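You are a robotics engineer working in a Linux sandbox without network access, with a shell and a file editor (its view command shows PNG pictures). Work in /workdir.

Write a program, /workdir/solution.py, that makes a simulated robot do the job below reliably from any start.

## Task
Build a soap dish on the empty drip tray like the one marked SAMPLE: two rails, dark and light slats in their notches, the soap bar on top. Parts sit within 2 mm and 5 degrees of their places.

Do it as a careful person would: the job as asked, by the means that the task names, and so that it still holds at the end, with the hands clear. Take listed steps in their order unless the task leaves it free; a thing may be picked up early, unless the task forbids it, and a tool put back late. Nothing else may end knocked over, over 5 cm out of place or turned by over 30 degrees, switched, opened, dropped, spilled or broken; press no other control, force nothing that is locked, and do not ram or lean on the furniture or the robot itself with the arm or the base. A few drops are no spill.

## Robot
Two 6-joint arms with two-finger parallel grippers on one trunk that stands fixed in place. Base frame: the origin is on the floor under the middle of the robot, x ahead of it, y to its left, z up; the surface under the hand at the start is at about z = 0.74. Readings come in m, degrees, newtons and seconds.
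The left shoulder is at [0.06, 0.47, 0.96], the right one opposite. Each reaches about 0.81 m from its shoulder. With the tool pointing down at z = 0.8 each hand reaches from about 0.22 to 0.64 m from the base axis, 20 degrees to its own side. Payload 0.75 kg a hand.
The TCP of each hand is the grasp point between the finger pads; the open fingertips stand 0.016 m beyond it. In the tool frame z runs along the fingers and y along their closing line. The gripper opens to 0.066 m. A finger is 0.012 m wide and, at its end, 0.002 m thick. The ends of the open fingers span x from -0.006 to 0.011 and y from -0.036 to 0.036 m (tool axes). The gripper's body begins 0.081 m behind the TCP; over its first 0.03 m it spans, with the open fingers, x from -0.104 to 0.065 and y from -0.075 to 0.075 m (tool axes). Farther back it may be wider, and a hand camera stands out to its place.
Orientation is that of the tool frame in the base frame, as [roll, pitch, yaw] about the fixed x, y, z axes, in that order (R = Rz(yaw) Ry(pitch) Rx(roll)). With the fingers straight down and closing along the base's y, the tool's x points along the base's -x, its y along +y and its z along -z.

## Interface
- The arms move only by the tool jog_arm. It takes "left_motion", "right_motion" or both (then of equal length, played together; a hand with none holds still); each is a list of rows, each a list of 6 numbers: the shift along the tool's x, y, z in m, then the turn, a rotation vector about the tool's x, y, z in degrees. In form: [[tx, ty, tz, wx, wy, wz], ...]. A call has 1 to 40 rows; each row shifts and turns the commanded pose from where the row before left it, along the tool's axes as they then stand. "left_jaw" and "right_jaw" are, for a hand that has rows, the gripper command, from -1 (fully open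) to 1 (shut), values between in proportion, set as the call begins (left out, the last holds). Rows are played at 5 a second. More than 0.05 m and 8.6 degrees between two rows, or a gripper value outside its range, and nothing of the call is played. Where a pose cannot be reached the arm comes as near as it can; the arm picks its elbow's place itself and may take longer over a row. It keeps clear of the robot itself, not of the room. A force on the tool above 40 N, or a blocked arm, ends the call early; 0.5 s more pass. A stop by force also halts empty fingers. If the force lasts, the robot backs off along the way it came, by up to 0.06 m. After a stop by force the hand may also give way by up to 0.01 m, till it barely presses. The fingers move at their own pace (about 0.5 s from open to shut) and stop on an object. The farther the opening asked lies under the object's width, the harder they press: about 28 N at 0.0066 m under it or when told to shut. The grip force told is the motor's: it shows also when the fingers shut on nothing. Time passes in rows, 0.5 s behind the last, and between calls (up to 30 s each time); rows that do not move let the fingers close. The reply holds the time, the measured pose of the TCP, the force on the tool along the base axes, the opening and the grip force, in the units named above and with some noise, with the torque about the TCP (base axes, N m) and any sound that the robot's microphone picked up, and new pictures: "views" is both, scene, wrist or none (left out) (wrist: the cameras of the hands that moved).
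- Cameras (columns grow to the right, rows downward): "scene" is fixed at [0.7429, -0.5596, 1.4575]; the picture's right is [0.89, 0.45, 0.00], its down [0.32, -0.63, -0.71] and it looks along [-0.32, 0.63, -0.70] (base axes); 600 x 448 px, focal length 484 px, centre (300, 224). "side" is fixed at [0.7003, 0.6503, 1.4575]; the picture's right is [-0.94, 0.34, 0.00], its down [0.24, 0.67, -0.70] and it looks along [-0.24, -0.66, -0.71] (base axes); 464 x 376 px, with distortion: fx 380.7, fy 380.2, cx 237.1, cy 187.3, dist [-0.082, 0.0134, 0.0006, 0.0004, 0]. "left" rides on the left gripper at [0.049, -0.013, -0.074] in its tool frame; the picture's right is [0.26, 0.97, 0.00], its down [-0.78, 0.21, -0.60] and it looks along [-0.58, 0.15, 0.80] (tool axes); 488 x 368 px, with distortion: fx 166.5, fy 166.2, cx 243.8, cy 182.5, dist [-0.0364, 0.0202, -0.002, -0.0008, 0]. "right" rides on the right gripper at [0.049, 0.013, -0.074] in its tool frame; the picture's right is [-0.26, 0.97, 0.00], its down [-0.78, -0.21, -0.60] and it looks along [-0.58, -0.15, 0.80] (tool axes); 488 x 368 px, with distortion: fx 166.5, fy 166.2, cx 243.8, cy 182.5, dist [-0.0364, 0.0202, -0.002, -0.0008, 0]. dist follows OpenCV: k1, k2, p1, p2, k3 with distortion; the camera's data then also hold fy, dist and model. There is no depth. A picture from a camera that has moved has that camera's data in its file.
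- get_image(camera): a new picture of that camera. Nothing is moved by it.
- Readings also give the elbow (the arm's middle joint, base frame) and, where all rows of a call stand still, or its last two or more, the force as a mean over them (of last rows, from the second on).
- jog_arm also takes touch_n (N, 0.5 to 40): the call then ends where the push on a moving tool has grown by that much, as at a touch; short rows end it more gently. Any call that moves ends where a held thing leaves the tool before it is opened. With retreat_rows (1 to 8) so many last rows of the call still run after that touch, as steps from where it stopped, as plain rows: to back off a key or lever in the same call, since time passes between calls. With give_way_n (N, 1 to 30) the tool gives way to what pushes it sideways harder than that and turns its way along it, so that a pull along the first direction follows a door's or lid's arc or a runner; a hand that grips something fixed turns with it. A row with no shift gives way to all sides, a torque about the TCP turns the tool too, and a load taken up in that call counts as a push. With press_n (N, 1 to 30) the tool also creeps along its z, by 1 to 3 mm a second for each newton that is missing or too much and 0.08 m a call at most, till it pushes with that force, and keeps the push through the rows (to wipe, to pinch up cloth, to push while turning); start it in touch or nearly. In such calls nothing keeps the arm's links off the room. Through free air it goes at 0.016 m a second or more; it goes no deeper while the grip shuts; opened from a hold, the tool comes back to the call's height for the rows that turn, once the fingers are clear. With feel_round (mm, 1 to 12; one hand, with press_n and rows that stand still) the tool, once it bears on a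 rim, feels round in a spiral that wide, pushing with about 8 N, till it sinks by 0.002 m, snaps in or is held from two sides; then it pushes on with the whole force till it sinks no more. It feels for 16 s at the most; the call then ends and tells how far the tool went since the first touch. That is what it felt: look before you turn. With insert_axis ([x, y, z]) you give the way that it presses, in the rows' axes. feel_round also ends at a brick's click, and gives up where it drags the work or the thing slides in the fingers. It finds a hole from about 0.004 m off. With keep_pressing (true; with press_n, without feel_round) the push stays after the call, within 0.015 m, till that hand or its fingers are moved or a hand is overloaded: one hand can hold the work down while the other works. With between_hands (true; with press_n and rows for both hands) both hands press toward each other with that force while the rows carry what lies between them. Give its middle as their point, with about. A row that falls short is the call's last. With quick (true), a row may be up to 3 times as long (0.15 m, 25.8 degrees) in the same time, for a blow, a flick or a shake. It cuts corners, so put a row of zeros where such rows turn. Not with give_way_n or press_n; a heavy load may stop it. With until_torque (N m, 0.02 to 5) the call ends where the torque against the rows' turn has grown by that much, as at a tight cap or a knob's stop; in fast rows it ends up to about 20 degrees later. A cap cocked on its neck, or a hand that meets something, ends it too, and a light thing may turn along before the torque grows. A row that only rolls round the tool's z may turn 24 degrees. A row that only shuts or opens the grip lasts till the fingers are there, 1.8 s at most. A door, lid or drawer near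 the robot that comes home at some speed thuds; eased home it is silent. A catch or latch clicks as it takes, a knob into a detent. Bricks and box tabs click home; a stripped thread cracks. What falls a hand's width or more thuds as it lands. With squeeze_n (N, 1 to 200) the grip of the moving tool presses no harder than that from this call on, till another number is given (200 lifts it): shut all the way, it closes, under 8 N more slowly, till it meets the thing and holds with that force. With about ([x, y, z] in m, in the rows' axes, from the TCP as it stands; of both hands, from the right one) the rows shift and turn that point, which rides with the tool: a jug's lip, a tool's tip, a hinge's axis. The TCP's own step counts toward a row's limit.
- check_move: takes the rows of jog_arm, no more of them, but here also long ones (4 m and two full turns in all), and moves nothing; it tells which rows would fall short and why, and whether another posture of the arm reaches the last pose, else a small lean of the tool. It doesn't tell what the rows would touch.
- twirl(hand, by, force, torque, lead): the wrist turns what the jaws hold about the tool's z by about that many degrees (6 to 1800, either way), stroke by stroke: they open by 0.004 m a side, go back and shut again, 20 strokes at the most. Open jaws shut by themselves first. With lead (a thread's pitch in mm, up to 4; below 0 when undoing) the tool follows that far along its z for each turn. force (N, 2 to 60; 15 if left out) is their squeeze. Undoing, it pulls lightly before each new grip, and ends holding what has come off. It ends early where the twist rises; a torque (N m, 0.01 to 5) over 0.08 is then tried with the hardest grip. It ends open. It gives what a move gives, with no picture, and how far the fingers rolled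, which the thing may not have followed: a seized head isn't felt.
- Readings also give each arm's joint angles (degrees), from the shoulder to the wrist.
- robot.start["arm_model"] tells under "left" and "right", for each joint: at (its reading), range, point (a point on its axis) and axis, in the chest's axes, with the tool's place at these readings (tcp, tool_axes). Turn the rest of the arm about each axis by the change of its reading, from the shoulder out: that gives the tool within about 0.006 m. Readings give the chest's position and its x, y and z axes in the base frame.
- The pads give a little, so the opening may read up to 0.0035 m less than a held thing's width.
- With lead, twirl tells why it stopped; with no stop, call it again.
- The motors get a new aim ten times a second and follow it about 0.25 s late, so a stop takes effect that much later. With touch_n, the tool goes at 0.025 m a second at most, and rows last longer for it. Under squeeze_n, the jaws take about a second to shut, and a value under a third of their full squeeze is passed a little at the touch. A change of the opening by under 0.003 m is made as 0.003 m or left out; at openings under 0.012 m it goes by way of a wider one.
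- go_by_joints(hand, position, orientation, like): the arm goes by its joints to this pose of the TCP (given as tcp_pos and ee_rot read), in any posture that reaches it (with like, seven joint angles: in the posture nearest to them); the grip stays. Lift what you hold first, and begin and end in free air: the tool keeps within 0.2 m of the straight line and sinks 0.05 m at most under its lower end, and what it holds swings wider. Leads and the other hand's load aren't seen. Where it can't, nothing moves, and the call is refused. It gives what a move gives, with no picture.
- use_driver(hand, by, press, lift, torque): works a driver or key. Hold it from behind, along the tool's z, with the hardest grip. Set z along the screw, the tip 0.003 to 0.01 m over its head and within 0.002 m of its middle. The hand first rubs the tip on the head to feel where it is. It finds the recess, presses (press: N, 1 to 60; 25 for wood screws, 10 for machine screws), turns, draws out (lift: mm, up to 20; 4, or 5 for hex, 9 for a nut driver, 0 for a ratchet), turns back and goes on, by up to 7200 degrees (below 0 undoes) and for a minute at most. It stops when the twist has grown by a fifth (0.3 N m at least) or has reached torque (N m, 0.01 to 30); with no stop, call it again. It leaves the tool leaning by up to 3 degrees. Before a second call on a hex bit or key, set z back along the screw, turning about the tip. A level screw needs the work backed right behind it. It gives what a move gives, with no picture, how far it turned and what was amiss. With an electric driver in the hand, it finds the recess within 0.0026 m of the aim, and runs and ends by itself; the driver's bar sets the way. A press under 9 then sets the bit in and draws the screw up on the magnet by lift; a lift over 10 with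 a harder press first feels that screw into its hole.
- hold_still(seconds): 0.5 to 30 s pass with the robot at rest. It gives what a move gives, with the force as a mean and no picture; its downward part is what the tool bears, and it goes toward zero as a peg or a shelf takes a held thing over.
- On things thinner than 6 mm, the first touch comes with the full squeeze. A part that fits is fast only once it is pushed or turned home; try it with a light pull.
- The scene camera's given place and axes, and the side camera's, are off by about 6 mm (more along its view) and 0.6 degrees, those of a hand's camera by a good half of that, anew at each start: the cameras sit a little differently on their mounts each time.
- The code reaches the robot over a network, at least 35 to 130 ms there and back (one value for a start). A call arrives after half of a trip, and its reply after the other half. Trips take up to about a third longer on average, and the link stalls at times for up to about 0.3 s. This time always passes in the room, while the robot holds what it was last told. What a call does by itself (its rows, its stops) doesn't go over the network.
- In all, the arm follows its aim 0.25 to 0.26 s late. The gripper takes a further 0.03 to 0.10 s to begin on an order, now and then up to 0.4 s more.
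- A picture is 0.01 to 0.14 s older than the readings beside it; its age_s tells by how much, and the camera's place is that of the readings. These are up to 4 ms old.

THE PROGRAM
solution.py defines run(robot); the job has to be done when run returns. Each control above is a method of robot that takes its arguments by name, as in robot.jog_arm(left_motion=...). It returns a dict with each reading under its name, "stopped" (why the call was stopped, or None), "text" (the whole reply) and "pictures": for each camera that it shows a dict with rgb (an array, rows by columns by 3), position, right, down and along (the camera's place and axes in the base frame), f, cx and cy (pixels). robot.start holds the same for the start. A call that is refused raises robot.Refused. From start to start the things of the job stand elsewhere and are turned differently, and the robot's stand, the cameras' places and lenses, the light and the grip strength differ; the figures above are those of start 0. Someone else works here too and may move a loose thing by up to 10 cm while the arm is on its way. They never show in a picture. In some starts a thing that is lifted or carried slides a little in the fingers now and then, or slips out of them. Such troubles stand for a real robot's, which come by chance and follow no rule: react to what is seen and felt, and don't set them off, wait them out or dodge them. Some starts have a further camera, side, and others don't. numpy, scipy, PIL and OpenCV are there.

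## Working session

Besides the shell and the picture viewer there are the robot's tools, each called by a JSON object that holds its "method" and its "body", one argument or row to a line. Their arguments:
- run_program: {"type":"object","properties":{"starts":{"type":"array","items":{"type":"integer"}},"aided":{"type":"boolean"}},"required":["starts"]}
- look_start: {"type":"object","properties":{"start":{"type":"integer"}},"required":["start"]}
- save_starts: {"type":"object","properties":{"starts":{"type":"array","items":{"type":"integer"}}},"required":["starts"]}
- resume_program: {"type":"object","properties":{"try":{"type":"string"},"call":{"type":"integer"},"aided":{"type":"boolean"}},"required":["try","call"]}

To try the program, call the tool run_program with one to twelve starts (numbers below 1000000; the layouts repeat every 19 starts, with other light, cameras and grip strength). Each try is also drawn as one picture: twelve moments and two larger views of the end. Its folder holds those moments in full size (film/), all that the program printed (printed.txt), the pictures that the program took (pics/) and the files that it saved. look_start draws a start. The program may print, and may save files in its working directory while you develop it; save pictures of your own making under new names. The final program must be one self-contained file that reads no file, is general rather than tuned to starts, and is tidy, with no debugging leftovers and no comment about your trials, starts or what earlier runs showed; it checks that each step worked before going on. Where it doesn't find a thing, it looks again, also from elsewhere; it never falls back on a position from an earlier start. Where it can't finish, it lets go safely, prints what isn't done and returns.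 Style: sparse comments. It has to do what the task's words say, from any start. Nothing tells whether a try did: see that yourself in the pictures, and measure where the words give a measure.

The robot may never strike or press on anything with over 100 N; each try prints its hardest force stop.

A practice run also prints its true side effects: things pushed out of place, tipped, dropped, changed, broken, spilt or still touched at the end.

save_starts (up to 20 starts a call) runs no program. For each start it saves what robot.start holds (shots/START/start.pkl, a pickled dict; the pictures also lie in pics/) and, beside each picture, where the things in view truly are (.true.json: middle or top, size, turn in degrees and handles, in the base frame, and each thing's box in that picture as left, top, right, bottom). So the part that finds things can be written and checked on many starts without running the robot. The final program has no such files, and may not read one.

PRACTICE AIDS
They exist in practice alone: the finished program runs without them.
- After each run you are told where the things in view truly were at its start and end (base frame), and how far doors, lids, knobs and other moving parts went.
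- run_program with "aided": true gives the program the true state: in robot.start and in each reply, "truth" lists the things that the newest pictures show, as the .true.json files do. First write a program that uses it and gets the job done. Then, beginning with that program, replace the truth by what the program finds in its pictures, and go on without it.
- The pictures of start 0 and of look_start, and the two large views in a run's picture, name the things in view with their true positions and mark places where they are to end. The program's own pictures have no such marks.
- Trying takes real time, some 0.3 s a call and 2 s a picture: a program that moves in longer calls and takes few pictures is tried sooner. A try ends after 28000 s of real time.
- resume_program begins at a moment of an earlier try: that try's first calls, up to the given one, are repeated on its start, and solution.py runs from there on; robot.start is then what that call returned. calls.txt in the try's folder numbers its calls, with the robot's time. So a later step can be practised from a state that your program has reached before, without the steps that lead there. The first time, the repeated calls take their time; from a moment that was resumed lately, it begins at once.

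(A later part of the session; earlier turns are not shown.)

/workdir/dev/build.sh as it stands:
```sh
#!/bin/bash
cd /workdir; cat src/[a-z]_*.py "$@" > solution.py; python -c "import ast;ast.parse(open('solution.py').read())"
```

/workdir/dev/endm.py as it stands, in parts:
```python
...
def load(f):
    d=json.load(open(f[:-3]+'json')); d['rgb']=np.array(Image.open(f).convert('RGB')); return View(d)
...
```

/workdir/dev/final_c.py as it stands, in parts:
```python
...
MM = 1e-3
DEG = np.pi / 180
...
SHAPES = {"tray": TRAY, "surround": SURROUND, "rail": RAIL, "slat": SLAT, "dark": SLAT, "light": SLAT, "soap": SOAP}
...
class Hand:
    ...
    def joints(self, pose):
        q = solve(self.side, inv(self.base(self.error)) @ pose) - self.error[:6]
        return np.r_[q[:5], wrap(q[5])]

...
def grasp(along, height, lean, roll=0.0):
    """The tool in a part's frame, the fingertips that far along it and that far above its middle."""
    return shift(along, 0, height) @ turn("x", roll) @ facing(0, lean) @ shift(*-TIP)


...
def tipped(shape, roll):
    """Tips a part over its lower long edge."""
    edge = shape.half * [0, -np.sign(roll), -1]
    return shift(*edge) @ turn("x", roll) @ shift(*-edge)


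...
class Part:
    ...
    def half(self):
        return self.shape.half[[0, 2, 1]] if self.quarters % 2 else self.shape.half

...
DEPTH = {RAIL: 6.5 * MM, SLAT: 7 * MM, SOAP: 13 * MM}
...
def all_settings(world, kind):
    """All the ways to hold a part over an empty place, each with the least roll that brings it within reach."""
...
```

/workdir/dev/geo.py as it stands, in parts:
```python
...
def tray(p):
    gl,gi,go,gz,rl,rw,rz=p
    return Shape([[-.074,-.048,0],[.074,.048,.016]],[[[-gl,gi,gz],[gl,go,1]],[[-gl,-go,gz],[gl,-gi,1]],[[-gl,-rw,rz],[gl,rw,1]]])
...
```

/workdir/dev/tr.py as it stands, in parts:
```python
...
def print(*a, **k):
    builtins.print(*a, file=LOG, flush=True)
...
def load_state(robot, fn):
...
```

```bash
cd /workdir && for s in 1034 1026 1036; do echo $s; grep -n go_by runs/049_start$s/calls.txt | cut -d: -f2 | tr '\n' ';'; echo; done; n=$(grep go_by runs/049_start1034/calls.txt | tail -1 | cut -d' ' -f1); sed -n "$((n-14)),$((n+8))p" runs/049_start1034/calls.txt | tr '\n' ';'; echo; ls runs/049_start1034/pics | grep png | tr '\n' ' '; cat dev/vw.py | head -30
```

```text
1034
1 6.3 s go_by_joints;3 11.1 s go_by_joints;281 728.8 s go_by_joints;
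1026
1 6.2 s go_by_joints;3 11.4 s go_by_joints;294 730.7 s go_by_joints;
1036
1 6.7 s go_by_joints;3 11.7 s go_by_joints;307 825.2 s go_by_joints;
267 708.4 s jog_arm;268 710.4 s jog_arm;269 711.2 s jog_arm;270 713.1 s jog_arm;271 714.7 s jog_arm;272 716.5 s jog_arm;273 717.9 s jog_arm;274 719.1 s jog_arm;275 721.0 s jog_arm;276 721.8 s jog_arm;277 723.6 s jog_arm;278 724.9 s jog_arm;279 726.1 s jog_arm;280 727.9 s jog_arm;281 728.8 s go_by_joints;282 737.5 s jog_arm;283 740.5 s jog_arm;284 741.3 s jog_arm;285 742.7 s jog_arm;286 743.9 s jog_arm;287 745.1 s jog_arm;288 746.3 s jog_arm;289 747.6 s jog_arm;
000_left.png 000_right.png 000_scene.png 000_side.png 007_left.png 010_left.png 014_left.png 018_left.png 022_left.png 025_left.png 028_left.png 031_left.png 037_right.png 040_right.png 044_right.png 046_right.png 049_right.png 052_right.png 054_right.png 057_right.png 060_right.png 065_right.png 069_right.png 072_right.png 083_right.png 087_right.png 089_right.png 092_right.png 096_right.png 099_right.png 102_right.png 115_right.png 118_right.png 121_right.png 123_right.png 128_right.png 131_right.png 133_right.png 143_right.png 147_right.png 151_left.png 153_left.png 157_left.png 160_left.png 165_left.png 179_left.png 183_left.png 185_left.png 187_left.png 191_left.png 194_left.png 203_right.png 205_right.png 210_right.png 213_right.png 215_right.png 228_right.png 231_right.png 235_left.png 237_left.png 242_left.png 245_left.png 247_left.png 257_left.png 261_left.png 264_right.png 266_right.png 270_right.png 274_right.png 276_right.png 285_right.png 289_right.png 292_left.png 294_left.png 298_left.png 302_left.png 305_left.png 313_left.png 320_left.png 329_left.png 341_left.png 345_left.png 348_right.png 350_right.png 355_right.png 358_right.png 364_right.png 372_right.png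 377_right.png 380_right.png # usage: vw.py run_dir n n n ... [-s scale] [-c cols] [-b x0,y0,x1,y1] [-r raw]
exec(open('/workdir/dev/common.py').read())
import argparse
def loadview(fn):
    d=pickle.load(open(fn,'rb'))
    v=View(dict(right=[1,0,0],down=[0,1,0],along=[0,0,1],position=[0,0,0],rgb=d['rgb'],f=d['f'][0],fy=d['f'][1],cx=d['c'][0],cy=d['c'][1],dist=d['k']))
    v.pose=d['pose']; v.given=d['given']; v.blocked=np.unpackbits(d['blocked'])[:v.blocked.size].reshape(v.blocked.shape).copy()
    return v,[Body(*i) for i in d['items']],d
if __name__=='__main__' and 'vw.py' in sys.argv[0]:
    ap=argparse.ArgumentParser(); ap.add_argument('run'); ap.add_argument('n',nargs='+',type=int); ap.add_argument('-s',type=int,default=1); ap.add_argument('-c',type=int,default=3); ap.add_argument('-b'); ap.add_argument('-r',action='store_true')
    a=ap.parse_args(); ims=[]
    for n in a.n:
        v,items,d=loadview(f'{a.run}/v{n:03d}.pkl'); im=draw(v,[] if a.r else items,a.s,a.b and list(map(int,a.b.split(',')))).copy()
        cv2.putText(im,f'{n} {d["tag"]}',(4,14),0,.5,(255,255,255)); ims.append(im)
    montage(ims,min(a.c,len(ims)))
```

View /workdir/runs/049_start1034/film.png

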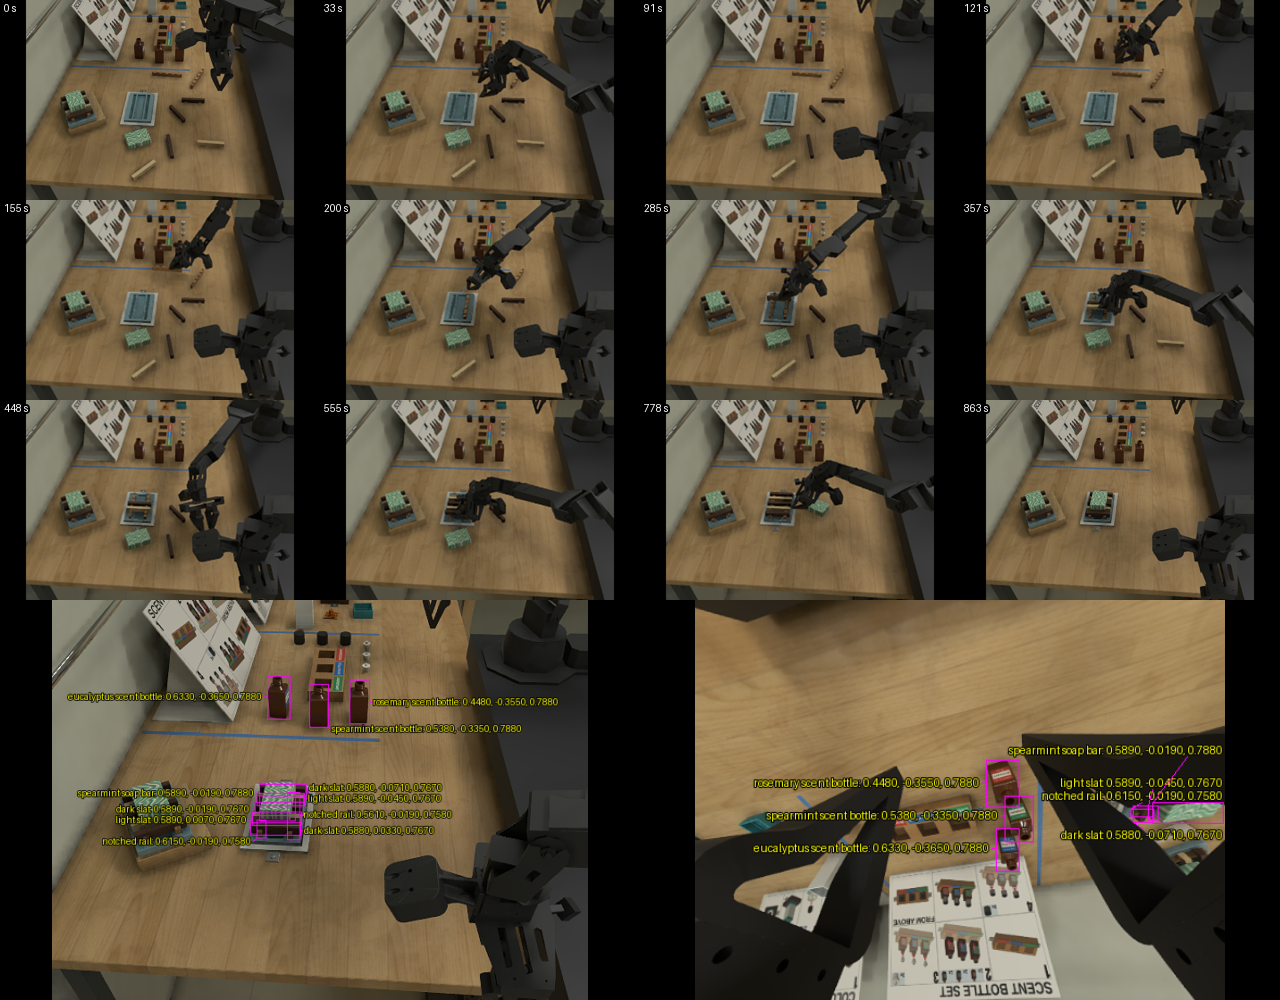

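```bash
cd /workdir && python3 - <<'E'
import cv2,json,numpy as np,glob
fs=[f'runs/049_start1034/pics/{n}_left.png' for n in (292,294,298,302,305,313,320,329,341)]
ims=[]
for f in fs:
    im=cv2.imread(f); im=(255*(im/255.)**.75).astype(np.uint8); d=json.load(open(f[:-3]+'json')); print(f[-12:],d['position'],d['along'])
    cv2.putText(im,f[-12:-4],(4,14),0,.5,(255,255,255)); ims.append(im)
cv2.imwrite('dev/z.png',np.vstack([np.hstack(ims[k:k+3]) for k in (0,3,6)]))
E
sed -n "250,282p" runs/049_start1034/calls.txt | cut -d' ' -f1,2 | tr '\n' ';'
```

```text
292_left.png [0.5382, 0.1261, 0.8868] [0.1124, -0.1798, -0.9772]
294_left.png [0.5332, 0.1261, 0.8613] [0.1119, -0.1831, -0.9767]
298_left.png [0.5354, 0.124, 0.8739] [0.1083, -0.1791, -0.9779]
302_left.png [0.5798, 0.0151, 0.9169] [0.0861, -0.0475, -0.9952]
305_left.png [0.5782, 0.0121, 0.901] [0.0847, -0.0594, -0.9946]
313_left.png [0.5799, 0.0099, 0.9074] [0.0915, -0.0576, -0.9941]
320_left.png [0.5799, 0.0099, 0.9052] [0.0931, -0.0559, -0.9941]
329_left.png [0.4117, 0.0018, 0.8575] [-0.0876, -0.1782, -0.9801]
341_left.png [0.5924, 0.0555, 0.9374] [-0.1443, 0.0524, -0.9881]
250 678.5;251 679.3;252 681.2;253 682.7;254 684.5;255 685.2;256 694.2;257 695.8;258 696.6;259 698.4;260 699.6;261 700.4;262 701.9;263 703.1;264 704.3;265 706.0;266 707.2;267 708.4;268 710.4;269 711.2;270 713.1;271 714.7;272 716.5;273 717.9;274 719.1;275 721.0;276 721.8;277 723.6;278 724.9;279 726.1;280 727.9;281 728.8;282 737.5;
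```

View /workdir/dev/z.png

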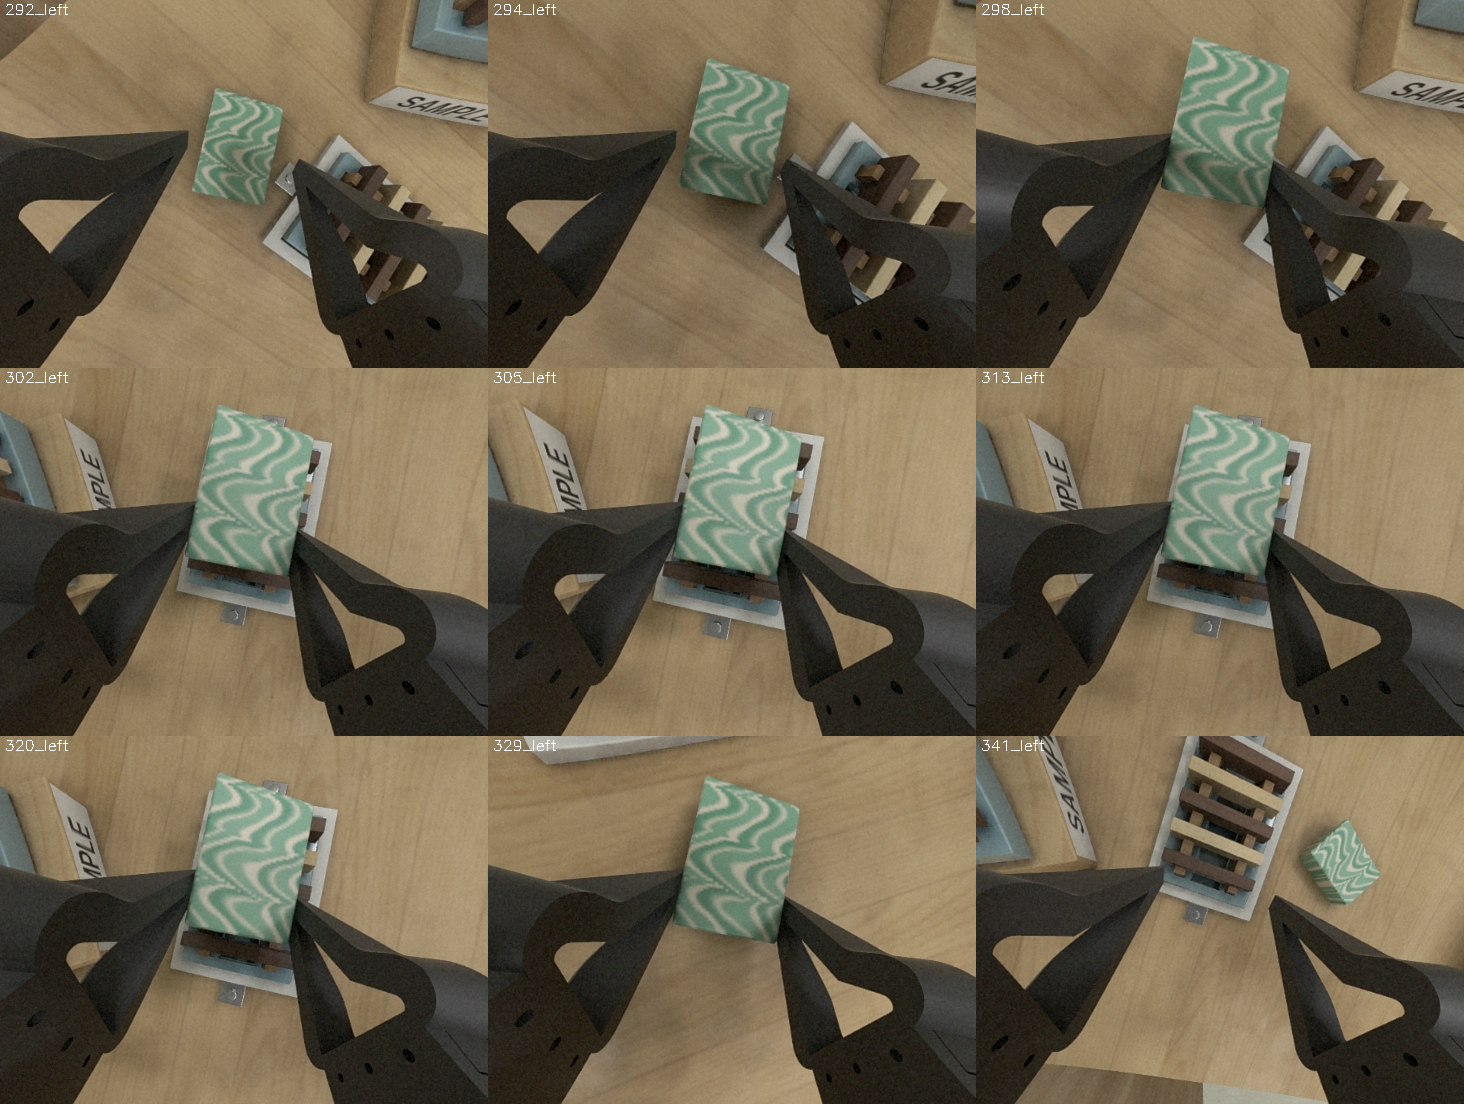

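```bash
cd /workdir && cat dev/x4.py dev/dg.sh; sed -n 1,200p dev/tr.py | cut -c1-220; dev/build.sh dev/tr.py dev/x4.py
```

```text
def run(robot):
    robot = watch(robot); PROBE[0] = False
    job = Job(robot); JOB.append(job)
    try:
        job.build()
    except Exception as e:
        import traceback; print('GAVE UP', traceback.format_exc()); builtins.print(repr(e)[:100])
    job.withdraw()
    builtins.print('seated', len(job.world.seated), 't', NOW[0])
#!/bin/bash
# digest: dg.sh run [pattern]
for r in /workdir/runs/$1_start*; do echo "== ${r##*/}"; grep -a "${2:-^MOVE\|^DROP\|^STRAY\|^short\|STOP\|TROUBLE\|GAVE\|SOUND\|UNSEAT\|^A \|^stopped\|Error\|Trouble}" $r/log.txt | sed 's/change .*tip/tip/' | cut -c1-${3:-140}; done


import pickle, time, sys
np.set_printoptions(precision=1, suppress=True, linewidth=170)
U = np.array([1e3] * 3 + [1 / DEG] * 3)
import builtins
LOG = sys.stdout if 'cv2' in globals() and 'montage' in globals() else open('log.txt', 'a')
def print(*a, **k):
    builtins.print(*a, file=LOG, flush=True)
LAGS = []; MOVED = [None]; COUNT = [0]; JOB = []; CALLS = [0]; LAST = [{}]; BEFORE = [None]; NOW = [0.0]; TRUTH = {}; PROBE = [False]
def snap(tag, view, items, **more):
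    COUNT[0] += 1; job = JOB[0]; w = job.world
    d = dict(tag=tag, rgb=view.rgb, f=view.f, c=view.c, k=view.k, pose=view.pose, given=view.given, blocked=np.packbits(view.blocked),
             items=[tuple(i) for i in items], truth=LAST[0].get('truth'), call=CALLS[0], tray=w.tray, before=BEFORE[0], sample=w.sample and tuple(w.sample), bottles=[tuple(b) for b in w.bottles],
             parts=[(p.kind, p.body.pose, p.seat and p.seat.pose) for p in w.parts], hands=[(h.name, h.q, h.pose, h.mount, h.gap, h.hold, h.error, h.force) for h in job.hands], busy=job.busy and job.busy.name, **more)
    pickle.dump(d, open('v%03d.pkl' % COUNT[0], 'wb'))
    return 'v%03d' % COUNT[0]
def watch(robot):
    class R:
        start = robot.start; Refused = robot.Refused
        def __getattr__(self, n):
            f = getattr(robot, n)
            def g(*a, **k):
                CALLS[0] += 1; LAST[0] = f(*a, **k); NOW[0] = LAST[0].get('t', NOW[0])
                if LAST[0].get('stopped'): print('  STOP', CALLS[0], LAST[0]['stopped'])
                if 'thud' in LAST[0].get('text', ''): print('  SOUND', CALLS[0], [l for l in LAST[0]['text'].split('\n') if 'thud' in l])
                note_truth(LAST[0]); return LAST[0]
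            return g
    note_truth(robot.start)
    return R()
def note_truth(r):
    for t in r.get('truth') or []:
        if t['name'] == 'drip tray': TRUTH['tray'] = frame(rot('z', t['yaw'] * DEG), t['centre'])
def kind_name(n):
    return 'rail' if 'rail' in n else 'soap' if 'soap bar' in n else n.split()[0] if 'slat' in n else None
def true_miss(kind, pose):
    T = [t for t in LAST[0].get('truth') or [] if kind_name(t['name']) == kind]
    if not T or 'tray' not in TRUTH: return ''
    tr = min(ends(TRUTH['tray']), key=lambda e: abs(wrap(heading(e) - heading(JOB[0].world.tray))))
    pose = tr @ inv(JOB[0].world.tray) @ pose
    t = min(T, key=lambda t: np.linalg.norm(t['centre'] - pose[:3, 3]))
    return 'TRUE %s %s tilt %s d %s %.1f' % ((np.array(t['centre']) - tr[:3, 3]) * 1000, t.get('yaw'), t.get('tilt'), (pose[:3, 3] - t['centre']) / MM, wrap(heading(pose) - t.get('yaw', 0) * DEG, np.pi) / DEG)
def true_offset(m):
    T = [t for t in LAST[0].get('truth') or [] if kind_name(t['name']) == m.seat.kind]
    if not T or 'tray' not in TRUTH: return ''
    g = min(ends(TRUTH['tray']), key=lambda e: abs(wrap(heading(e) - heading(JOB[0].world.tray)))) @ inv(JOB[0].world.tray) @ m.goal
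    t = min(T, key=lambda t: np.linalg.norm(t['centre'] - g[:3, 3]))
    return ' TRUE %s yaw %.0f tilt %s' % (apply(inv(g), t['centre']) / MM * [1, np.sign(m.roll), 1], wrap(t['yaw'] * DEG - heading(g), np.pi) / DEG, t.get('tilt'))
def trace(tag, hand=None, *a):
    w = JOB[0].world
    if tag == 'tray':
        view, fit = a
        print('  tray', hand.name, 'agree %.2f' % fit.agree, 'inn', log(inv(w.tray) @ fit.pose) * U, 'err', hand.error[:6] / DEG, hand.error[6:9] / MM, round(hand.error[9] / DEG, 2), snap(tag, view, [('tray', w.tray)]))
    elif tag in ('part', 'held'):
        view, fit, part = a
        h = inv(fit.pose) @ hand.pose
        print('  ' + tag, part.kind, 'agree %.2f' % fit.agree if tag == 'held' else '%s merit %.2f %s' % (fit.kind, fit.merit, ''), 'change', log(inv(part.pose) @ fit.pose) * U, 'tip', apply(h, TIP) / MM, 'lean %.1f' % (
              snap(tag, view, placed(part.model, fit.pose), part=w.parts.index(part)), true_miss(part.kind, fit.pose))
    elif tag == 'seat':
        view, fit, part = a
        if part.moves and (fit.agree < 0.7 or part is MOVED[0]): print('  seat', part.kind, 'agree %.2f' % fit.agree, log(inv(part.pose) @ fit.pose) * U, snap(tag, view, [(part.kind, fit.pose)], part=w.parts.index(part))
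    elif tag == 'sample':
        print('SAMPLE agree %.2f' % a[1].agree, log(inv(w.sample.pose) @ a[1].pose) * U, snap(tag, a[0], placed(DISH, a[1].pose)))
    elif tag == 'see':
        BEFORE[0] = a[0].pose
    elif tag == 'sweep':
        snap(tag, a[0], [])
    elif tag == 'probe':
        if not PROBE[0]: print('  ' + a[0], apply(inv(w.tray), hand.pose[:3, 3]) / MM, 'F', hand.force)
        else:
            r = JOB[0].robot.get_image(camera=hand.name); view = hand.place(View(r['pictures'][hand.name])); pose = hand.pose @ inv(hand.hold)
            print('  probe', a[0], apply(inv(w.tray), hand.pose[:3, 3]) / MM, 'F', hand.force, snap(a[0], view, [(a[1].kind, pose)], part=w.parts.index(a[1])), true_miss(a[1].kind, pose))
    elif tag == 'world':
        print('WORLD t %.0f tray' % NOW[0], w.tray[:2, 3] / MM, '%.1f' % (heading(w.tray) / DEG), 'sample', w.sample and ('%.2f' % w.sample.merit, (w.sample.pose - w.tray)[:2, 3] / MM), [round(float(np.median(t)), 2) if 
        print('   ', ' | '.join('%s%s %.2f %s %d' % (p.kind, '*' if p.seat else '/%d' % p.quarters * bool(p.quarters), p.merit, ((p.pose - w.tray)[:2, 3] / MM).round().astype(int), heading(p.pose) / DEG) for p in w.parts
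    elif tag in ('down', 'shut'):
        print('  ' + tag, 'miss', (hand.pose[:3, 3] - a[0][:3, 3]) / MM, 'F', hand.force, 'gap %.1f' % (hand.gap / MM))
    elif tag == 'lag':
        LAGS.append([*(hand.pose - a[0])[:3, 3] / MM, hand.q[2] / DEG]); np.save('lags.npy', LAGS)
    elif tag == 'stray':
        views, kind, known, spot, s = a; COUNT[0] += 1
        pickle.dump(dict(views=[dict(rgb=v.rgb, f=v.f, c=v.c, k=v.k, pose=v.pose, given=v.given, blocked=np.packbits(v.blocked)) for v in views], kind=kind, known=[tuple(b) for b in known], spot=spot,
                         found=s and tuple(s), truth=LAST[0].get('truth'), tray=w.tray, true_tray=TRUTH.get('tray')), open('stray%03d.pkl' % COUNT[0], 'wb'))
        print('STRAY', kind, COUNT[0], s and ('%.2f' % s.merit, 'roll %.0f pitch %.0f' % (roll_of(s.pose) / DEG, np.arcsin(s.pose[2, 0]) / DEG), true_miss(kind, s.pose)))
    elif tag == 'step':
        m = a[1]; txt = ''
        if PROBE[0]:
            r = JOB[0].robot.get_image(camera=hand.name); view = hand.place(View(r['pictures'][hand.name])); txt = snap('step', view, [(m.seat.kind, hand.pose @ inv(hand.hold))], goal=m.goal, roll=m.roll) + true_offset(m
        print('  step', a[0].offset_now(m), 'F', hand.force, txt)
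    elif tag == 'move':
        m = a[0]; tip = apply(m.hold, TIP); MOVED[0] = m.part; s = m.setting
        print('MOVE', CALLS[0], 't%.0f' % NOW[0], m.part.kind + '/%d' % m.part.quarters * bool(m.part.quarters), ((m.start - w.tray)[:2, 3] / MM).round().astype(int), hand.name[0], 'c%.1f' % m.cost, 'a%.0f' % (tip[0] / M
              'SEAT %s r%.1f' % (((s.goal - w.tray)[:2, 3] / MM).round().astype(int), s.roll / DEG) if s else 'STAGE')
    elif tag == 'stage':
        print('  stage', ((a[0] - w.tray)[:2, 3] / MM).round(), round(heading(a[0]) / DEG))
    elif tag == 'state':
        save_state(JOB[0], 'state%03d.pkl' % CALLS[0])
    else:
        print(tag, getattr(hand, 'name', hand), *a)
def plain(v):
    return ('__' + type(v).__name__, tuple(v)) if isinstance(v, (Body, Sighting)) else [plain(x) for x in v] if isinstance(v, list) else v
def rich(v):
    return globals()[v[0][2:]](*v[1]) if isinstance(v, tuple) and isinstance(v[0], str) and v[0][:2] == '__' else [rich(x) for x in v] if isinstance(v, list) else v
def save_state(job, fn):
    f = lambda o, skip: {k: plain(v) for k, v in o.__dict__.items() if k not in skip}
    pickle.dump(dict(job=f(job, ('robot', 'hands', 'world', 'busy', 'hover')), world=f(job.world, ('hands', 'parts')), calls=CALLS[0], busy=job.busy and job.busy.name, truth=TRUTH,
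                     parts=[f(p, ('shape',)) for p in job.world.parts], hands=[f(h, ('robot', 'load')) for h in job.hands], loads=[h.load and job.world.parts.index(h.load) for h in job.hands]), open(fn, 'wb'))
def load_state(robot, fn):
    d = pickle.load(open(fn, 'rb')); CALLS[0] = d['calls']; TRUTH.update(d['truth'])
    def make(cls, fields, **more):
        o = cls.__new__(cls); o.__dict__.update({k: rich(v) for k, v in fields.items()}, **more); return o
    hands = [make(Hand, h, robot=robot) for h in d['hands']]
    world = make(World, d['world'], hands=hands, parts=[make(Part, p, shape=SHAPES[p['kind']]) for p in d['parts']])
    for h, k in zip(hands, d['loads']): h.load = None if k is None else world.parts[k]
    JOB.append(make(Job, d['job'], robot=robot, hands=hands, world=world, busy=next((h for h in hands if h.name == d['busy']), None)))
    return JOB[0]
_take = Hand.take
def _take2(self, reply):
    _take(self, reply); self.force = np.array(reply.get(self.name + '_mean force', reply[self.name + '_ft_force']))
Hand.take = _take2
```

{"method": "run_program", "body": {
  "starts": [1034],
  "aided": true
}}

```text
start 1034: the program ran to its end; ended at 800 s after 301 calls; force stops 0; side effects: none; picture: runs/050_start1034/film.png
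truly, at the start (base frame, m): notched rail middle [0.368, -0.207, 0.75], turned -114.0 degrees; notched rail middle [0.498, -0.228, 0.75], turned 177.0 degrees; dark slat middle [0.388, -0.07, 0.749], turned -179.0 degrees; light slat middle [0.541, 0.248, 0.749], turned -135.0 degrees; dark slat middle [0.447, 0.004, 0.749], turned 127.0 degrees; light slat middle [0.333, 0.134, 0.749], turned -2.0 degrees; dark slat middle [0.466, 0.153, 0.749], turned 102.0 degrees; spearmint soap bar middle [0.576, 0.131, 0.752], turned -155.0 degrees; rosemary scent bottle middle [0.448, -0.355, 0.788], turned -87.0 degrees; spearmint scent bottle middle [0.538, -0.335, 0.788], turned -86.0 degrees; drip tray middle [0.588, -0.02, 0.748], turned -90.0 degrees; eucalyptus scent bottle middle [0.633, -0.365, 0.788], turned -96.0 degrees
truly, at the end (base frame, m): notched rail middle [0.614, -0.02, 0.758], turned 90.0 degrees; notched rail middle [0.561, -0.019, 0.758], turned -90.0 degrees; dark slat middle [0.587, -0.02, 0.767], turned 180.0 degrees; light slat middle [0.587, -0.046, 0.767], turned 180.0 degrees; dark slat middle [0.587, -0.071, 0.767], turned 0.0 degrees; light slat middle [0.587, 0.006, 0.767], turned 180.0 degrees; dark slat middle [0.587, 0.032, 0.767], turned 180.0 degrees; spearmint soap bar middle [0.586, -0.019, 0.788], turned 90.0 degrees; rosemary scent bottle middle [0.448, -0.355, 0.788], turned -87.0 degrees; spearmint scent bottle middle [0.538, -0.335, 0.788], turned -86.0 degrees; eucalyptus scent bottle middle [0.633, -0.365, 0.788], turned -96.0 degrees
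seated 8 t 800.2
```

```bash
cd /workdir; grep -a -n "MOVE" runs/050_start1034/log.txt | tail -2 | cut -c1-160; n=$(grep -a -n "MOVE" runs/050_start1034/log.txt | tail -1 | cut -d: -f1); tail -n +$n runs/050_start1034/log.txt | cut -c1-210; python3 - <<'E'
import numpy as np
np.set_printoptions(precision=1,suppress=True,linewidth=150)
print(np.load('/workdir/runs/050_start1034/lags.npy')[-16:])
E
cat > solution.py <<'E'
def run(robot):
    print(robot.start["text"][:1100])
E
```

```text
146:MOVE 244 t648 dark [-139   24] r c0.5 a2 l33 p5 SEAT [  0 -52] r10.0
163:MOVE 274 t726 soap [-12 151] l c2.6 a-12 l42 p0 SEAT [0 0] r10.6
MOVE 274 t726 soap [-12 151] l c2.6 a-12 l42 p0 SEAT [0 0] r10.6
  held soap agree 0.96 change [-1.1  1.1 -0.   0.  -0.2 -0.8] tip [-11.7  -3.2  37.3] lean 41.5 v097 TRUE [-11. 150.   4.] -155.0 tilt 0 d [-2.3  1.3  0. ] 0.1
  held soap agree 0.90 change [-0.5 -0.1  0.3  0.  -0.3 -0. ] tip [-11.7  -1.3  13.6] lean 41.5 v098 TRUE [-11. 150.   4.] -155.0 tilt 0 d [-2.7  1.   0.3] 0.1
  down miss [-0.3 -0.1  0.5] F [ 1.9 -2.3  2.5] gap 65.9
  shut miss [-0.4 -0.   0.4] F [-3.7  4.5  4.8] gap 53.3
  held soap agree 0.93 change [ 0.4  0.1 -0.  -0.  -0.7 -0. ] tip [-12.8   0.   -0.5] lean 41.1 v099 TRUE [-14. 151.  27.] -155.0 tilt 1 d [-1.6  1.2 -0.1] 0.3
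  tray left agree 0.82 inn [-1.9  0.7 -0.1  0.1  0.1  0.1] err [-0.1  0.1  0.3 -0.3  3.  -1.1] [-5.7 -6.6  4.3] 0.08 v100
  held soap agree 0.86 change [-2.4  0.6  0.1  0.2 -0.6 -0.1] tip [-12.2  -0.   -0.5] lean 40.5 v101 TRUE [ 2.  3. 63.] 90.0 tilt 11 d [-0.7  0.9  0.1] -0.1
refit left 10.6 10.6
  tray left agree 0.87 inn [ 0.1  0.6  0.8  0.2 -0.1  0.1] err [-0.1  0.1  0.3 -0.3  2.9 -1.2] [-5.5 -6.7  3.8] 0.08 v102
  held soap agree 0.87 change [-0.   0.1 -1.   0.2 -0.3 -0.1] tip [-12.2   0.1  -0. ] lean 40.2 v103 TRUE [ 1. -1. 52.] 90.0 tilt 11 d [-0.6  0.8 -0. ] -0.1
  tray left agree 0.86 inn [-0.3  0.1  0.4  0.1 -0.1 -0.1] err [-0.2  0.1  0.3 -0.3  2.9 -1.2] [-5.8 -6.6  3.7] 0.08 v104
  held soap agree 0.89 change [-0.5 -0.  -0.3  0.2  0.1 -0. ] tip [-12.1   0.1  -0.3] lean 40.5 v105 TRUE [-1.  0. 47.] 90.0 tilt 11 d [ 0.3  0.6 -0.4] -0.4
  step [-0.4 -0.1  2. ] F [ 18.  -11.4  -4.8] 
  loosened 56.2 [26.2  2.7 54. ] F [15.1 -9.5 -4.5]
  tray left agree 0.87 inn [-0.7 -0.3 -0.5 -0.3  0.3  0. ] err [-0.2  0.1  0.3 -0.3  3.  -1.2] [-5.9 -6.7  3.9] 0.09 v106
  tray left agree 0.85 inn [ 2.   0.2  0.6  0.1 -0.2 -0.1] err [-0.2  0.2  0.2 -0.3  2.9 -1.1] [-6.1 -8.2  3.4] 0.1 v107
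  seat soap agree 0.78 [ 0.  -1.1 -0.  -0.   0.  -0.2] v108 TRUE [-1.  0. 40.] 90.0 tilt 0 d [-0.1 -0.  -0. ] -0.2
  seat soap agree 0.78 [ 0.  -1.1 -0.  -0.   0.  -0.2] v109 TRUE [-1.  0. 40.] 90.0 tilt 0 d [-0.1 -0.  -0. ] -0.2
[[-0.4 -0.2  1.3 56. ]
 [ 0.3 -0.2  1.7 55.8]
 [ 0.9  0.1  2.2 43.9]
 [ 0.4  0.6  1.7 43.6]
 [-1.5 -1.5 -2.4 43.6]
 [ 0.2 -0.4 -1.7 42.3]
 [ 0.1 -0.1 -2.2 42.4]
 [-0.1 -0.2 -1.8 42.5]
 [ 0.5 -0.5  1.  59.3]
 [-0.  -0.1  0.8 59.6]
 [ 0.5 -1.6  0.2 62.9]
 [-0.3 -0.1  0.5 63.3]
 [-1.2  2.1 -4.3 36.2]
 [ 0.5  0.6 -1.7 36. ]
 [-1.2  0.4 -1.3 35.1]
 [ 0.   0.1  0.7 34.8]]
```

{"method": "resume_program", "body": {
  "try": "049_start1034",
  "call": 278,
  "aided": true
}}

```text
start 1034: the program ran to its end; ended at 725 s after 0 calls; force stops 1, the hardest at 40 N; side effects: sd soap is still touched; picture: runs/051_start1034/film.png
truly, at the start (base frame, m): notched rail middle [0.368, -0.207, 0.75], turned -114.0 degrees; notched rail middle [0.498, -0.228, 0.75], turned 177.0 degrees; dark slat middle [0.388, -0.07, 0.749], turned -179.0 degrees; light slat middle [0.541, 0.248, 0.749], turned -135.0 degrees; dark slat middle [0.447, 0.004, 0.749], turned 127.0 degrees; light slat middle [0.333, 0.134, 0.749], turned -2.0 degrees; dark slat middle [0.466, 0.153, 0.749], turned 102.0 degrees; spearmint soap bar middle [0.576, 0.131, 0.752], turned -155.0 degrees; rosemary scent bottle middle [0.448, -0.355, 0.788], turned -87.0 degrees; spearmint scent bottle middle [0.538, -0.335, 0.788], turned -86.0 degrees; drip tray middle [0.588, -0.02, 0.748], turned -90.0 degrees; eucalyptus scent bottle middle [0.633, -0.365, 0.788], turned -96.0 degrees
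truly, at the end (base frame, m): notched rail middle [0.615, -0.02, 0.758], turned 90.0 degrees; notched rail middle [0.561, -0.019, 0.758], turned -90.0 degrees; dark slat middle [0.589, -0.019, 0.767], turned 180.0 degrees; light slat middle [0.589, 0.006, 0.767], turned 180.0 degrees; dark slat middle [0.588, -0.071, 0.767], turned 0.0 degrees; light slat middle [0.589, -0.045, 0.767], turned 180.0 degrees; dark slat middle [0.588, 0.033, 0.767], turned -180.0 degrees; spearmint soap bar middle [0.588, -0.02, 0.803], turned 90.0 degrees; drip tray middle [0.589, -0.019, 0.748], turned -90.0 degrees; sample soap dish middle [0.794, 0.027, 0.786], turned -60.0 degrees; rosemary scent bottle middle [0.448, -0.355, 0.788], turned -87.0 degrees; spearmint scent bottle middle [0.538, -0.335, 0.788], turned -86.0 degrees; eucalyptus scent bottle middle [0.633, -0.365, 0.788], turned -96.0 degrees
t: 724.9
left_tcp_pos: [0.5871, 0.0012, 0.8163]
left_ee_rot: [-162.6, -37.4, -98.6]
left_ft_force: [7.4, -4.1, 0.3]
left_ft_torque: [0.18, 0.2, -0.15]
left_finger_gap: 0.0533
left_grip_force: 33.1
left_joint angles: [35.4, 67.7, 0.0, 32.1, 30.3, 49.4, 109.1]
left_elbow: [0.305, 0.2958, 1.019]
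right_tcp_pos: [0.3065, -0.3974, 0.9799]
right_ee_rot: [179.0, -1.2, -178.5]
right_ft_force: [1.7, 1.2, 1.3]
right_ft_torque: [-0.06, 0.23, -0.02]
right_finger_gap: 0.0655
right_grip_force: 0.1
right_joint angles: [15.4, -16.4, 0.0, 122.8, 1.3, 74.6, 13.5]
right_elbow: [0.0329, -0.477, 1.2652]
left joints allow a turn about the tool's z of: [280.0, -60.0]
chest position: [-0.0001, 0.0001, 0.96]
chest axes: [[1.0, 0.0, 0.0], [0.0, 1.0, 0.0], [0.0, 0.0, 1.0]]
stops so far: 1, the hardest at 40 N
stopped in row 4 (left hand): the force on the tool passed its limit at 40 N (the readings are from after the stop); the commanded pose is now the measured one
```

```bash
cd /workdir && cp dev/final_c.py solution.py && python3 - <<'E'
import numpy as np,glob
np.set_printoptions(precision=1,suppress=True,linewidth=170)
A=[]
for f in sorted(glob.glob('runs/04[1-8]_*/lags.npy')+glob.glob('runs/050_*/lags.npy')):
    L=np.load(f); A.append(L)
    # stretches of consecutive settles at about the same elbow angle
    k=0
    while k<len(L):
        j=k
        while j+1<len(L) and abs(L[j+1,3]-L[j,3])<3: j+=1
        seg=L[k:j+1]
        if len(seg)>3 and (abs(seg[2:,2])>4.5).any(): print(f.split('/')[1],'elbow %.0f'%seg[:,3].mean(),'dz',seg[:,2])
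        k=j+1
print(len(A),'tries'); A=np.vstack(A)
for lo,hi in ((20,30),(30,35),(35,40),(40,50),(50,70),(70,170)):
    s=A[(A[:,3]>=lo)&(A[:,3]<hi)]
    if len(s): print(lo,hi,len(s),'dz rms %.1f  >4mm %.3f  max %.1f'%(np.sqrt((s[:,2]**2).mean()),(abs(s[:,2])>4).mean(),abs(s[:,2]).max()))
E
```

```text
041_start1054 elbow 44 dz [-1.6 -0.5  1.7  4.   2.4  2.1  2.   1.7 -5.9 -6.1 -1.4 -5.1 -2.4 -2.9  0.2]
041_start1054 elbow 40 dz [ 1.4 -5.3 -0.3  1.2 -4.6  2.8  1.4  1.1  1.1  0.8  1.1]
041_start1073 elbow 43 dz [ 0.2  1.7  4.7  1.8  1.1  1.2  1.7  1.4  2.  -2.5 -0.2 -0.1 -1.8  1. ]
041_start1111 elbow 35 dz [-2.   3.9 -1.1 -1.2  0.6  4.6 -0.5 -1.6 -0.2  0.6 -0.4 -0.9]
041_start32 elbow 44 dz [-0.1  1.5 -1.5 -1.  -4.7 -2.7 -1.8 -1.1]
041_start47 elbow 40 dz [ 3.1 -6.1  4.7  0.7 -0.2]
041_start47 elbow 44 dz [ 3.3  0.6  3.9  1.6  1.4  1.6  1.7 -6.9 -4.   2.1 -5.8 -3.8 -4.1 -2.1  1.4  1.2  0.6]
042_start1130 elbow 42 dz [-1.7 -4.   4.5 -2. ]
042_start1130 elbow 42 dz [-4.7 -3.4 -1.9 -4.9 -2.8  1.   1.7 -1.4  0.3]
042_start1149 elbow 40 dz [ 3.8  2.6  0.2 -2.6  2.3  3.5 -0.9 -0.7 -0.4  4.4  4.4  3.2  2.4  3.1 -5.8 -3.6 -7.5  3.1 -4.  -0.6]
042_start47 elbow 40 dz [-3.5  1.  -1.  -4.8 -3.7  2.6  2.   0.7]
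042_start66 elbow 41 dz [-2.7  1.4  0.4 -7.5  2.8  4.4 -0. ]
045_start1054 elbow 43 dz [ 3.2  0.6 -2.1  5.3  0.5]
045_start1054 elbow 40 dz [-7.  -7.1 -2.  -4.  -1.8  1.4 10.4 -1.1  1.6  1.3  1.3  1.2]
045_start1054 elbow 39 dz [ 1.3 -1.3 -1.  -0.9 -1.3  2.  -0.5 -0.7 -1.3 -1.  -0.5  2.1  0.2 -1.5 -0.2 -1.6  0.3 -1.1  2.9  2.6  5.6 -0.6 -1.7 -0.6 -0.1 -1.7 -1.7 -1.1]
047_start1054 elbow 46 dz [-0.7 13.2 13.3 13.2 13.3 13. ]
048_start1168 elbow 38 dz [-2.8  0.8  0.7  2.  -1.9 -1.5 -5.8 -1.4 -1.5  0.9 -5.6  1.5 -1.   6.2  4.5 -4.9 -3.9 -1.6  5.   1.4 -1.1]
048_start711 elbow 34 dz [-2.6 -1.5 -0.6  1.6  9.8  1.6 -0.2  2.9  5.   0.3  2.2  2.3  5.7  4.7 -3.2  6.5  6.2  0.3 11.2 -0.6  5.8  8.8  2.   0.8]
048_start72 elbow 45 dz [ 1.4  3.3 -5.9 -1. ]
37 tries
30 35 58 dz rms 3.4  >4mm 0.172  max 11.2
35 40 461 dz rms 2.1  >4mm 0.059  max 9.5
40 50 836 dz rms 2.2  >4mm 0.057  max 13.3
50 70 452 dz rms 1.4  >4mm 0.007  max 7.4
70 170 696 dz rms 1.5  >4mm 0.007  max 5.5
```

```bash
cd /workdir && python3 - <<'E'
import numpy as np
np.set_printoptions(precision=1,suppress=True,linewidth=170)
for r,n in (('048_start711',45),('048_start1168',40)):
    L=np.load(f'runs/{r}/lags.npy')[-n:]; print(r); print(L.T)
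E
n=$(grep -a -n "MOVE.*soap" runs/048_start711/log.txt | head -1 | cut -d: -f1); tail -n +$n runs/048_start711/log.txt | grep -a "MOVE\|step\|refit\|seat \|^A " | cut -c1-150; ls runs/048_start711/state*.pkl | tail -5; cat dev/x13.py | head -30
```

```text
048_start711
[[-0.1 -1.2  0.1 -0.2 -0.2  2.7  1.  -0.3  0.5  1.6  0.2  0.6  0.3  1.   1.6 -1.4  1.   1.5 -1.2  1.9 -0.7  0.8  2.1  0.8 -0.  -1.9  1.2  0.2 -0.4 -2.3 -0.3  0.2 -0.6
   1.2  0.1 -0.1 -1.5  3.3  2.6 -0.2 -1.2 -0.9 -0.5  0.  -0.2]
 [-0.6  0.2 -0.3  0.3  0.1 -3.1 -0.2  0.9 -0.2 -1.2  0.8  0.2  0.1 -1.1 -1.   0.4 -0.7 -1.2 -1.  -2.  -0.7 -0.4 -1.5 -0.2 -0.3 -1.5  0.9  0.  -0.6 -0.1 -1.  -0.3 -1.3
  -0.5 -0.1  0.9  0.1 -0.3 -0.1  0.9 -0.2 -0.7 -0.3 -0.5 -0.2]
 [-0.6 -2.6 -1.5 -0.6  1.6  9.8  1.6 -0.2  2.9  5.   0.3  2.2  2.3  5.7  4.7 -3.2  6.5  6.2  0.3 11.2 -0.6  5.8  8.8  2.   0.8 -2.   4.1  1.  -2.6 -5.4 -2.7  0.6 -2.
   0.8  0.2  1.8  0.7  3.   2.7 -0.6 -0.9 -2.  -0.8  0.6  0.5]
 [62.8 36.1 34.8 34.7 34.4 33.3 34.6 34.6 34.2 34.  34.3 34.2 34.  33.5 33.5 34.5 33.6 33.4 34.1 32.7 34.2 33.6 32.8 33.7 34.  42.4 41.5 41.8 37.8 38.4 38.1 38.1 39.
  38.2 38.8 40.  40.5 36.5 37.1 38.4 40.5 38.4 38.3 38.1 38.3]]
048_start1168
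[[  0.1   2.    1.2  -1.2  -1.3   1.3   0.8   0.7  -1.2   1.1  -1.2   0.7  -0.6   0.5  -1.6   0.2  -0.4   2.1   1.9  -1.   -1.3  -0.4   1.4   1.5   0.1  -2.4  -1.
    0.7   0.3   0.5   0.8   1.8   0.   -0.2  -0.2  -0.7  -1.3  -0.    0.6   0.1]
 [ -0.2  -0.9  -0.4   0.    0.1  -0.3   0.4  -0.2   1.   -0.1   0.4   0.7  -0.7  -0.8   0.6  -0.5   0.4   0.7  -0.9   0.4   1.2  -0.6   0.7   0.    0.4   1.5   0.2
    0.2  -2.2  -1.2  -0.3   0.2   0.9   0.7   0.5  -0.4  -0.7  -0.2  -0.2  -0.2]
 [ -0.3   3.4   2.2  -0.9  -2.8   0.8   0.7   2.   -1.9  -1.5  -5.8  -1.4  -1.5   0.9  -5.6   1.5  -1.    6.2   4.5  -4.9  -3.9  -1.6   5.    1.4  -1.1  -1.7  -0.6
    0.7   0.5   4.4  -3.1  -1.8  -4.   -3.7  -1.1  -1.4   1.3   3.    2.8   0.1]
 [ 38.6  41.7  42.   43.   37.2  36.6  36.4  36.8  37.5  36.8  37.6  36.9  37.   36.8  37.5  36.9  37.1  38.7  37.4  39.1  38.7  38.6  39.1  38.   38.6 107.9 100.7
  100.1  37.   37.3  36.3  36.3  37.5  37.6  37.6  38.   37.8  37.5  37.4  37.8]]
MOVE 306 t755 soap [-15 150] l c1.5 a-12 l42 p0 SEAT [0 0] r10.6
refit left 10.6 10.6
  step [1.3 1.6 6.1] F [11.5 -7.9 -3.1] 
  step [-0.5 -1.2 -0.8] F [-11.2   7.4   4.5] 
  step [0.2 1.1 6.9] F [-28.7  18.5   6.8] 
  step [ 0.3 -0.3  2. ] F [-11.1   7.4   5.8] 
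  seat soap agree 0.84 [ 0.4 -1.2 -0.   0.  -0.  -0. ] v117 TRUE [-1. -1. 40.] 90.0 tilt 0 d [-0.2  0.6 -0. ] -0.0
A soap part sits badly; setting it again.
MOVE 355 t851 soap [-1  0] r c4.4 a-12 l38 p10 SEAT [0 0] r-7.6
refit right -7.6 -7.6
  step [-0.2  0.1  1.4] F [5.8 4.  1.5] 
  seat soap agree 0.84 [-0.1  1.5 -0.   0.   0.   0.5] v131 TRUE [-1. -1. 40.] 91.0 tilt 0 d [-0.5  0.9 -0. ] -0.5
A soap part sits badly; setting it again.
MOVE 385 t918 soap [-2  0] r c11.2 a-27 l42 p5 STAGE
MOVE 412 t1033 soap [  1 -19] r c1.8 a-12 l38 p5 SEAT [0 0] r-7.6
refit right -7.6 -7.6
  step [0.1 0.1 2. ] F [-9.4 -5.8  1.8] 
  seat soap agree 0.82 [ 0.5 -0.3 -0.  -0.   0.   0.1] v155 TRUE [ 0.  1. 40.] 90.0 tilt 0 d [ 0.3 -0.5 -0. ] 0.1
runs/048_start711/state394.pkl
runs/048_start711/state396.pkl
runs/048_start711/state406.pkl
runs/048_start711/state412.pkl
runs/048_start711/state440.pkl


def run(robot):
    robot = watch(robot); PROBE[0] = False
    job = Job(robot); JOB.append(job)
    try:
        job.build()
    except Exception as e:
        import traceback; print('GAVE UP', traceback.format_exc()); builtins.print(repr(e)[:100])
    job.withdraw()
    builtins.print('seated', len(job.world.seated), 't', NOW[0])


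_slide = Job.slide_home; _release = Job.release; CUR = [None]
def show(job, tag):
    setting, hold = CUR[0]; hand = setting.hand
    job.robot.get_image(camera=hand.name)
    keep = hand.hold; hand.hold = hold
    print('REL', tag, setting.seat.kind, 'r%.0f' % (setting.roll / DEG), job.offset_now(setting), 'gap %.1f' % (hand.gap / MM), true_offset(setting))
    hand.hold = keep
def _s2(self, setting):
    ok = _slide(self, setting)
    if ok:
        CUR[0] = setting, setting.hand.hold; show(self, 'home')
    return ok
def _r2(self, hand):
    if not CUR[0]: return _release(self, hand)
    grip = hand.grip
    def g2(*a, **k):
        grip(*a, **k); show(self, 'open')
```

```bash
cd /workdir && cmp solution.py dev/final_c.py && cat > dev/t72.py <<'E'
exec(open('/workdir/dev/common.py').read()); montage_=montage
exec(open('/workdir/dev/tr.py').read())
class Rb:
    class Refused(Exception): pass
for r in sorted(glob.glob('/workdir/runs/048_start*'))+['/workdir/runs/050_start1034']:
    JOB.clear(); job=load_state(Rb(),sorted(glob.glob(r+'/state*.pkl'))[0]); w=job.world; out=[]
    for kind in ('rail','dark','soap'):
        S=all_settings(w,kind); txt=[]
        for hand in job.hands:
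            mine=[s for s in S if s.hand is hand]
            el=lambda s: hand.joints(s.goal@tipped(SHAPES[kind],s.roll)@grasp(s.along,SHAPES[kind].half[2]-DEPTH[SHAPES[kind]],s.lean))[2]/DEG
            if mine: s=mine[0]; txt.append('%s c%.1f a%d l%d r%.1f e%.0f'%(hand.name[0],s.cost,s.along/MM,s.lean/DEG,abs(s.roll/DEG),el(s)) if kind=='soap' else '%s min e%.0f'%(hand.name[0],min(map(el,mine))))
        out.append(kind+': '+', '.join(txt))
    print(r[-9:],(w.tray[:2,3]/MM).round(),' | '.join(out))
E
python3 dev/t72.py; grep -a -h "MOVE.*soap.*SEAT" runs/04[1258]_*/log.txt | awk '{print $NF}' | tr -d 'r-' | sort -n | uniq -c | tr '\n' ';'
```

```text
start1054 [640.  90.] rail: l min e42 | dark: l min e38 | soap: l c1.8 a0 l38 r13.6 e38
start1073 [631.  76.] rail: l min e40 | dark: l min e38 | soap: l c1.8 a0 l38 r13.6 e38
start1111 [635.  82.] rail: l min e41 | dark: l min e38 | soap: l c1.5 a-12 l42 r10.6 e39
start1130 [643.  75.] rail: l min e40 | dark: l min e38 | soap: l c1.8 a0 l38 r13.6 e39
start1149 [638.  67.] rail: l min e40 | dark: l min e37 | soap: l c1.8 a0 l38 r13.6 e38
start1168 [648.  84.] rail: l min e41 | dark: l min e38 | soap: l c1.8 a0 l38 r13.6 e38
8_start47 [636.  86.] rail: l min e40 | dark: l min e38 | soap: l c1.8 a0 l38 r13.6 e39
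8_start66 [649.  76.] rail: l min e41 | dark: l min e38 | soap: l c1.8 a0 l38 r13.6 e39
_start711 [582. -23.] rail: l min e39, r min e40 | dark: l min e39, r min e37 | soap: l c1.5 a-12 l42 r10.6 e39, r c0.2 a0 l42 r9.1 e39
8_start72 [595. -72.] rail: l min e41, r min e41 | dark: r min e56 | soap: l c21.0 a-12 l42 r28.6 e41, r c0.0 a0 l38 r0.1 e40
start1034 [574. -25.] rail: l min e40, r min e40 | dark: l min e38, r min e37 | soap: l c1.5 a-12 l42 r10.6 e40, r c0.2 a0 l42 r9.1 e39
      1 0.1;      2 7.6;      4 9.1;      4 10.6;     10 12.1;     21 13.6;      3 15.1;
```

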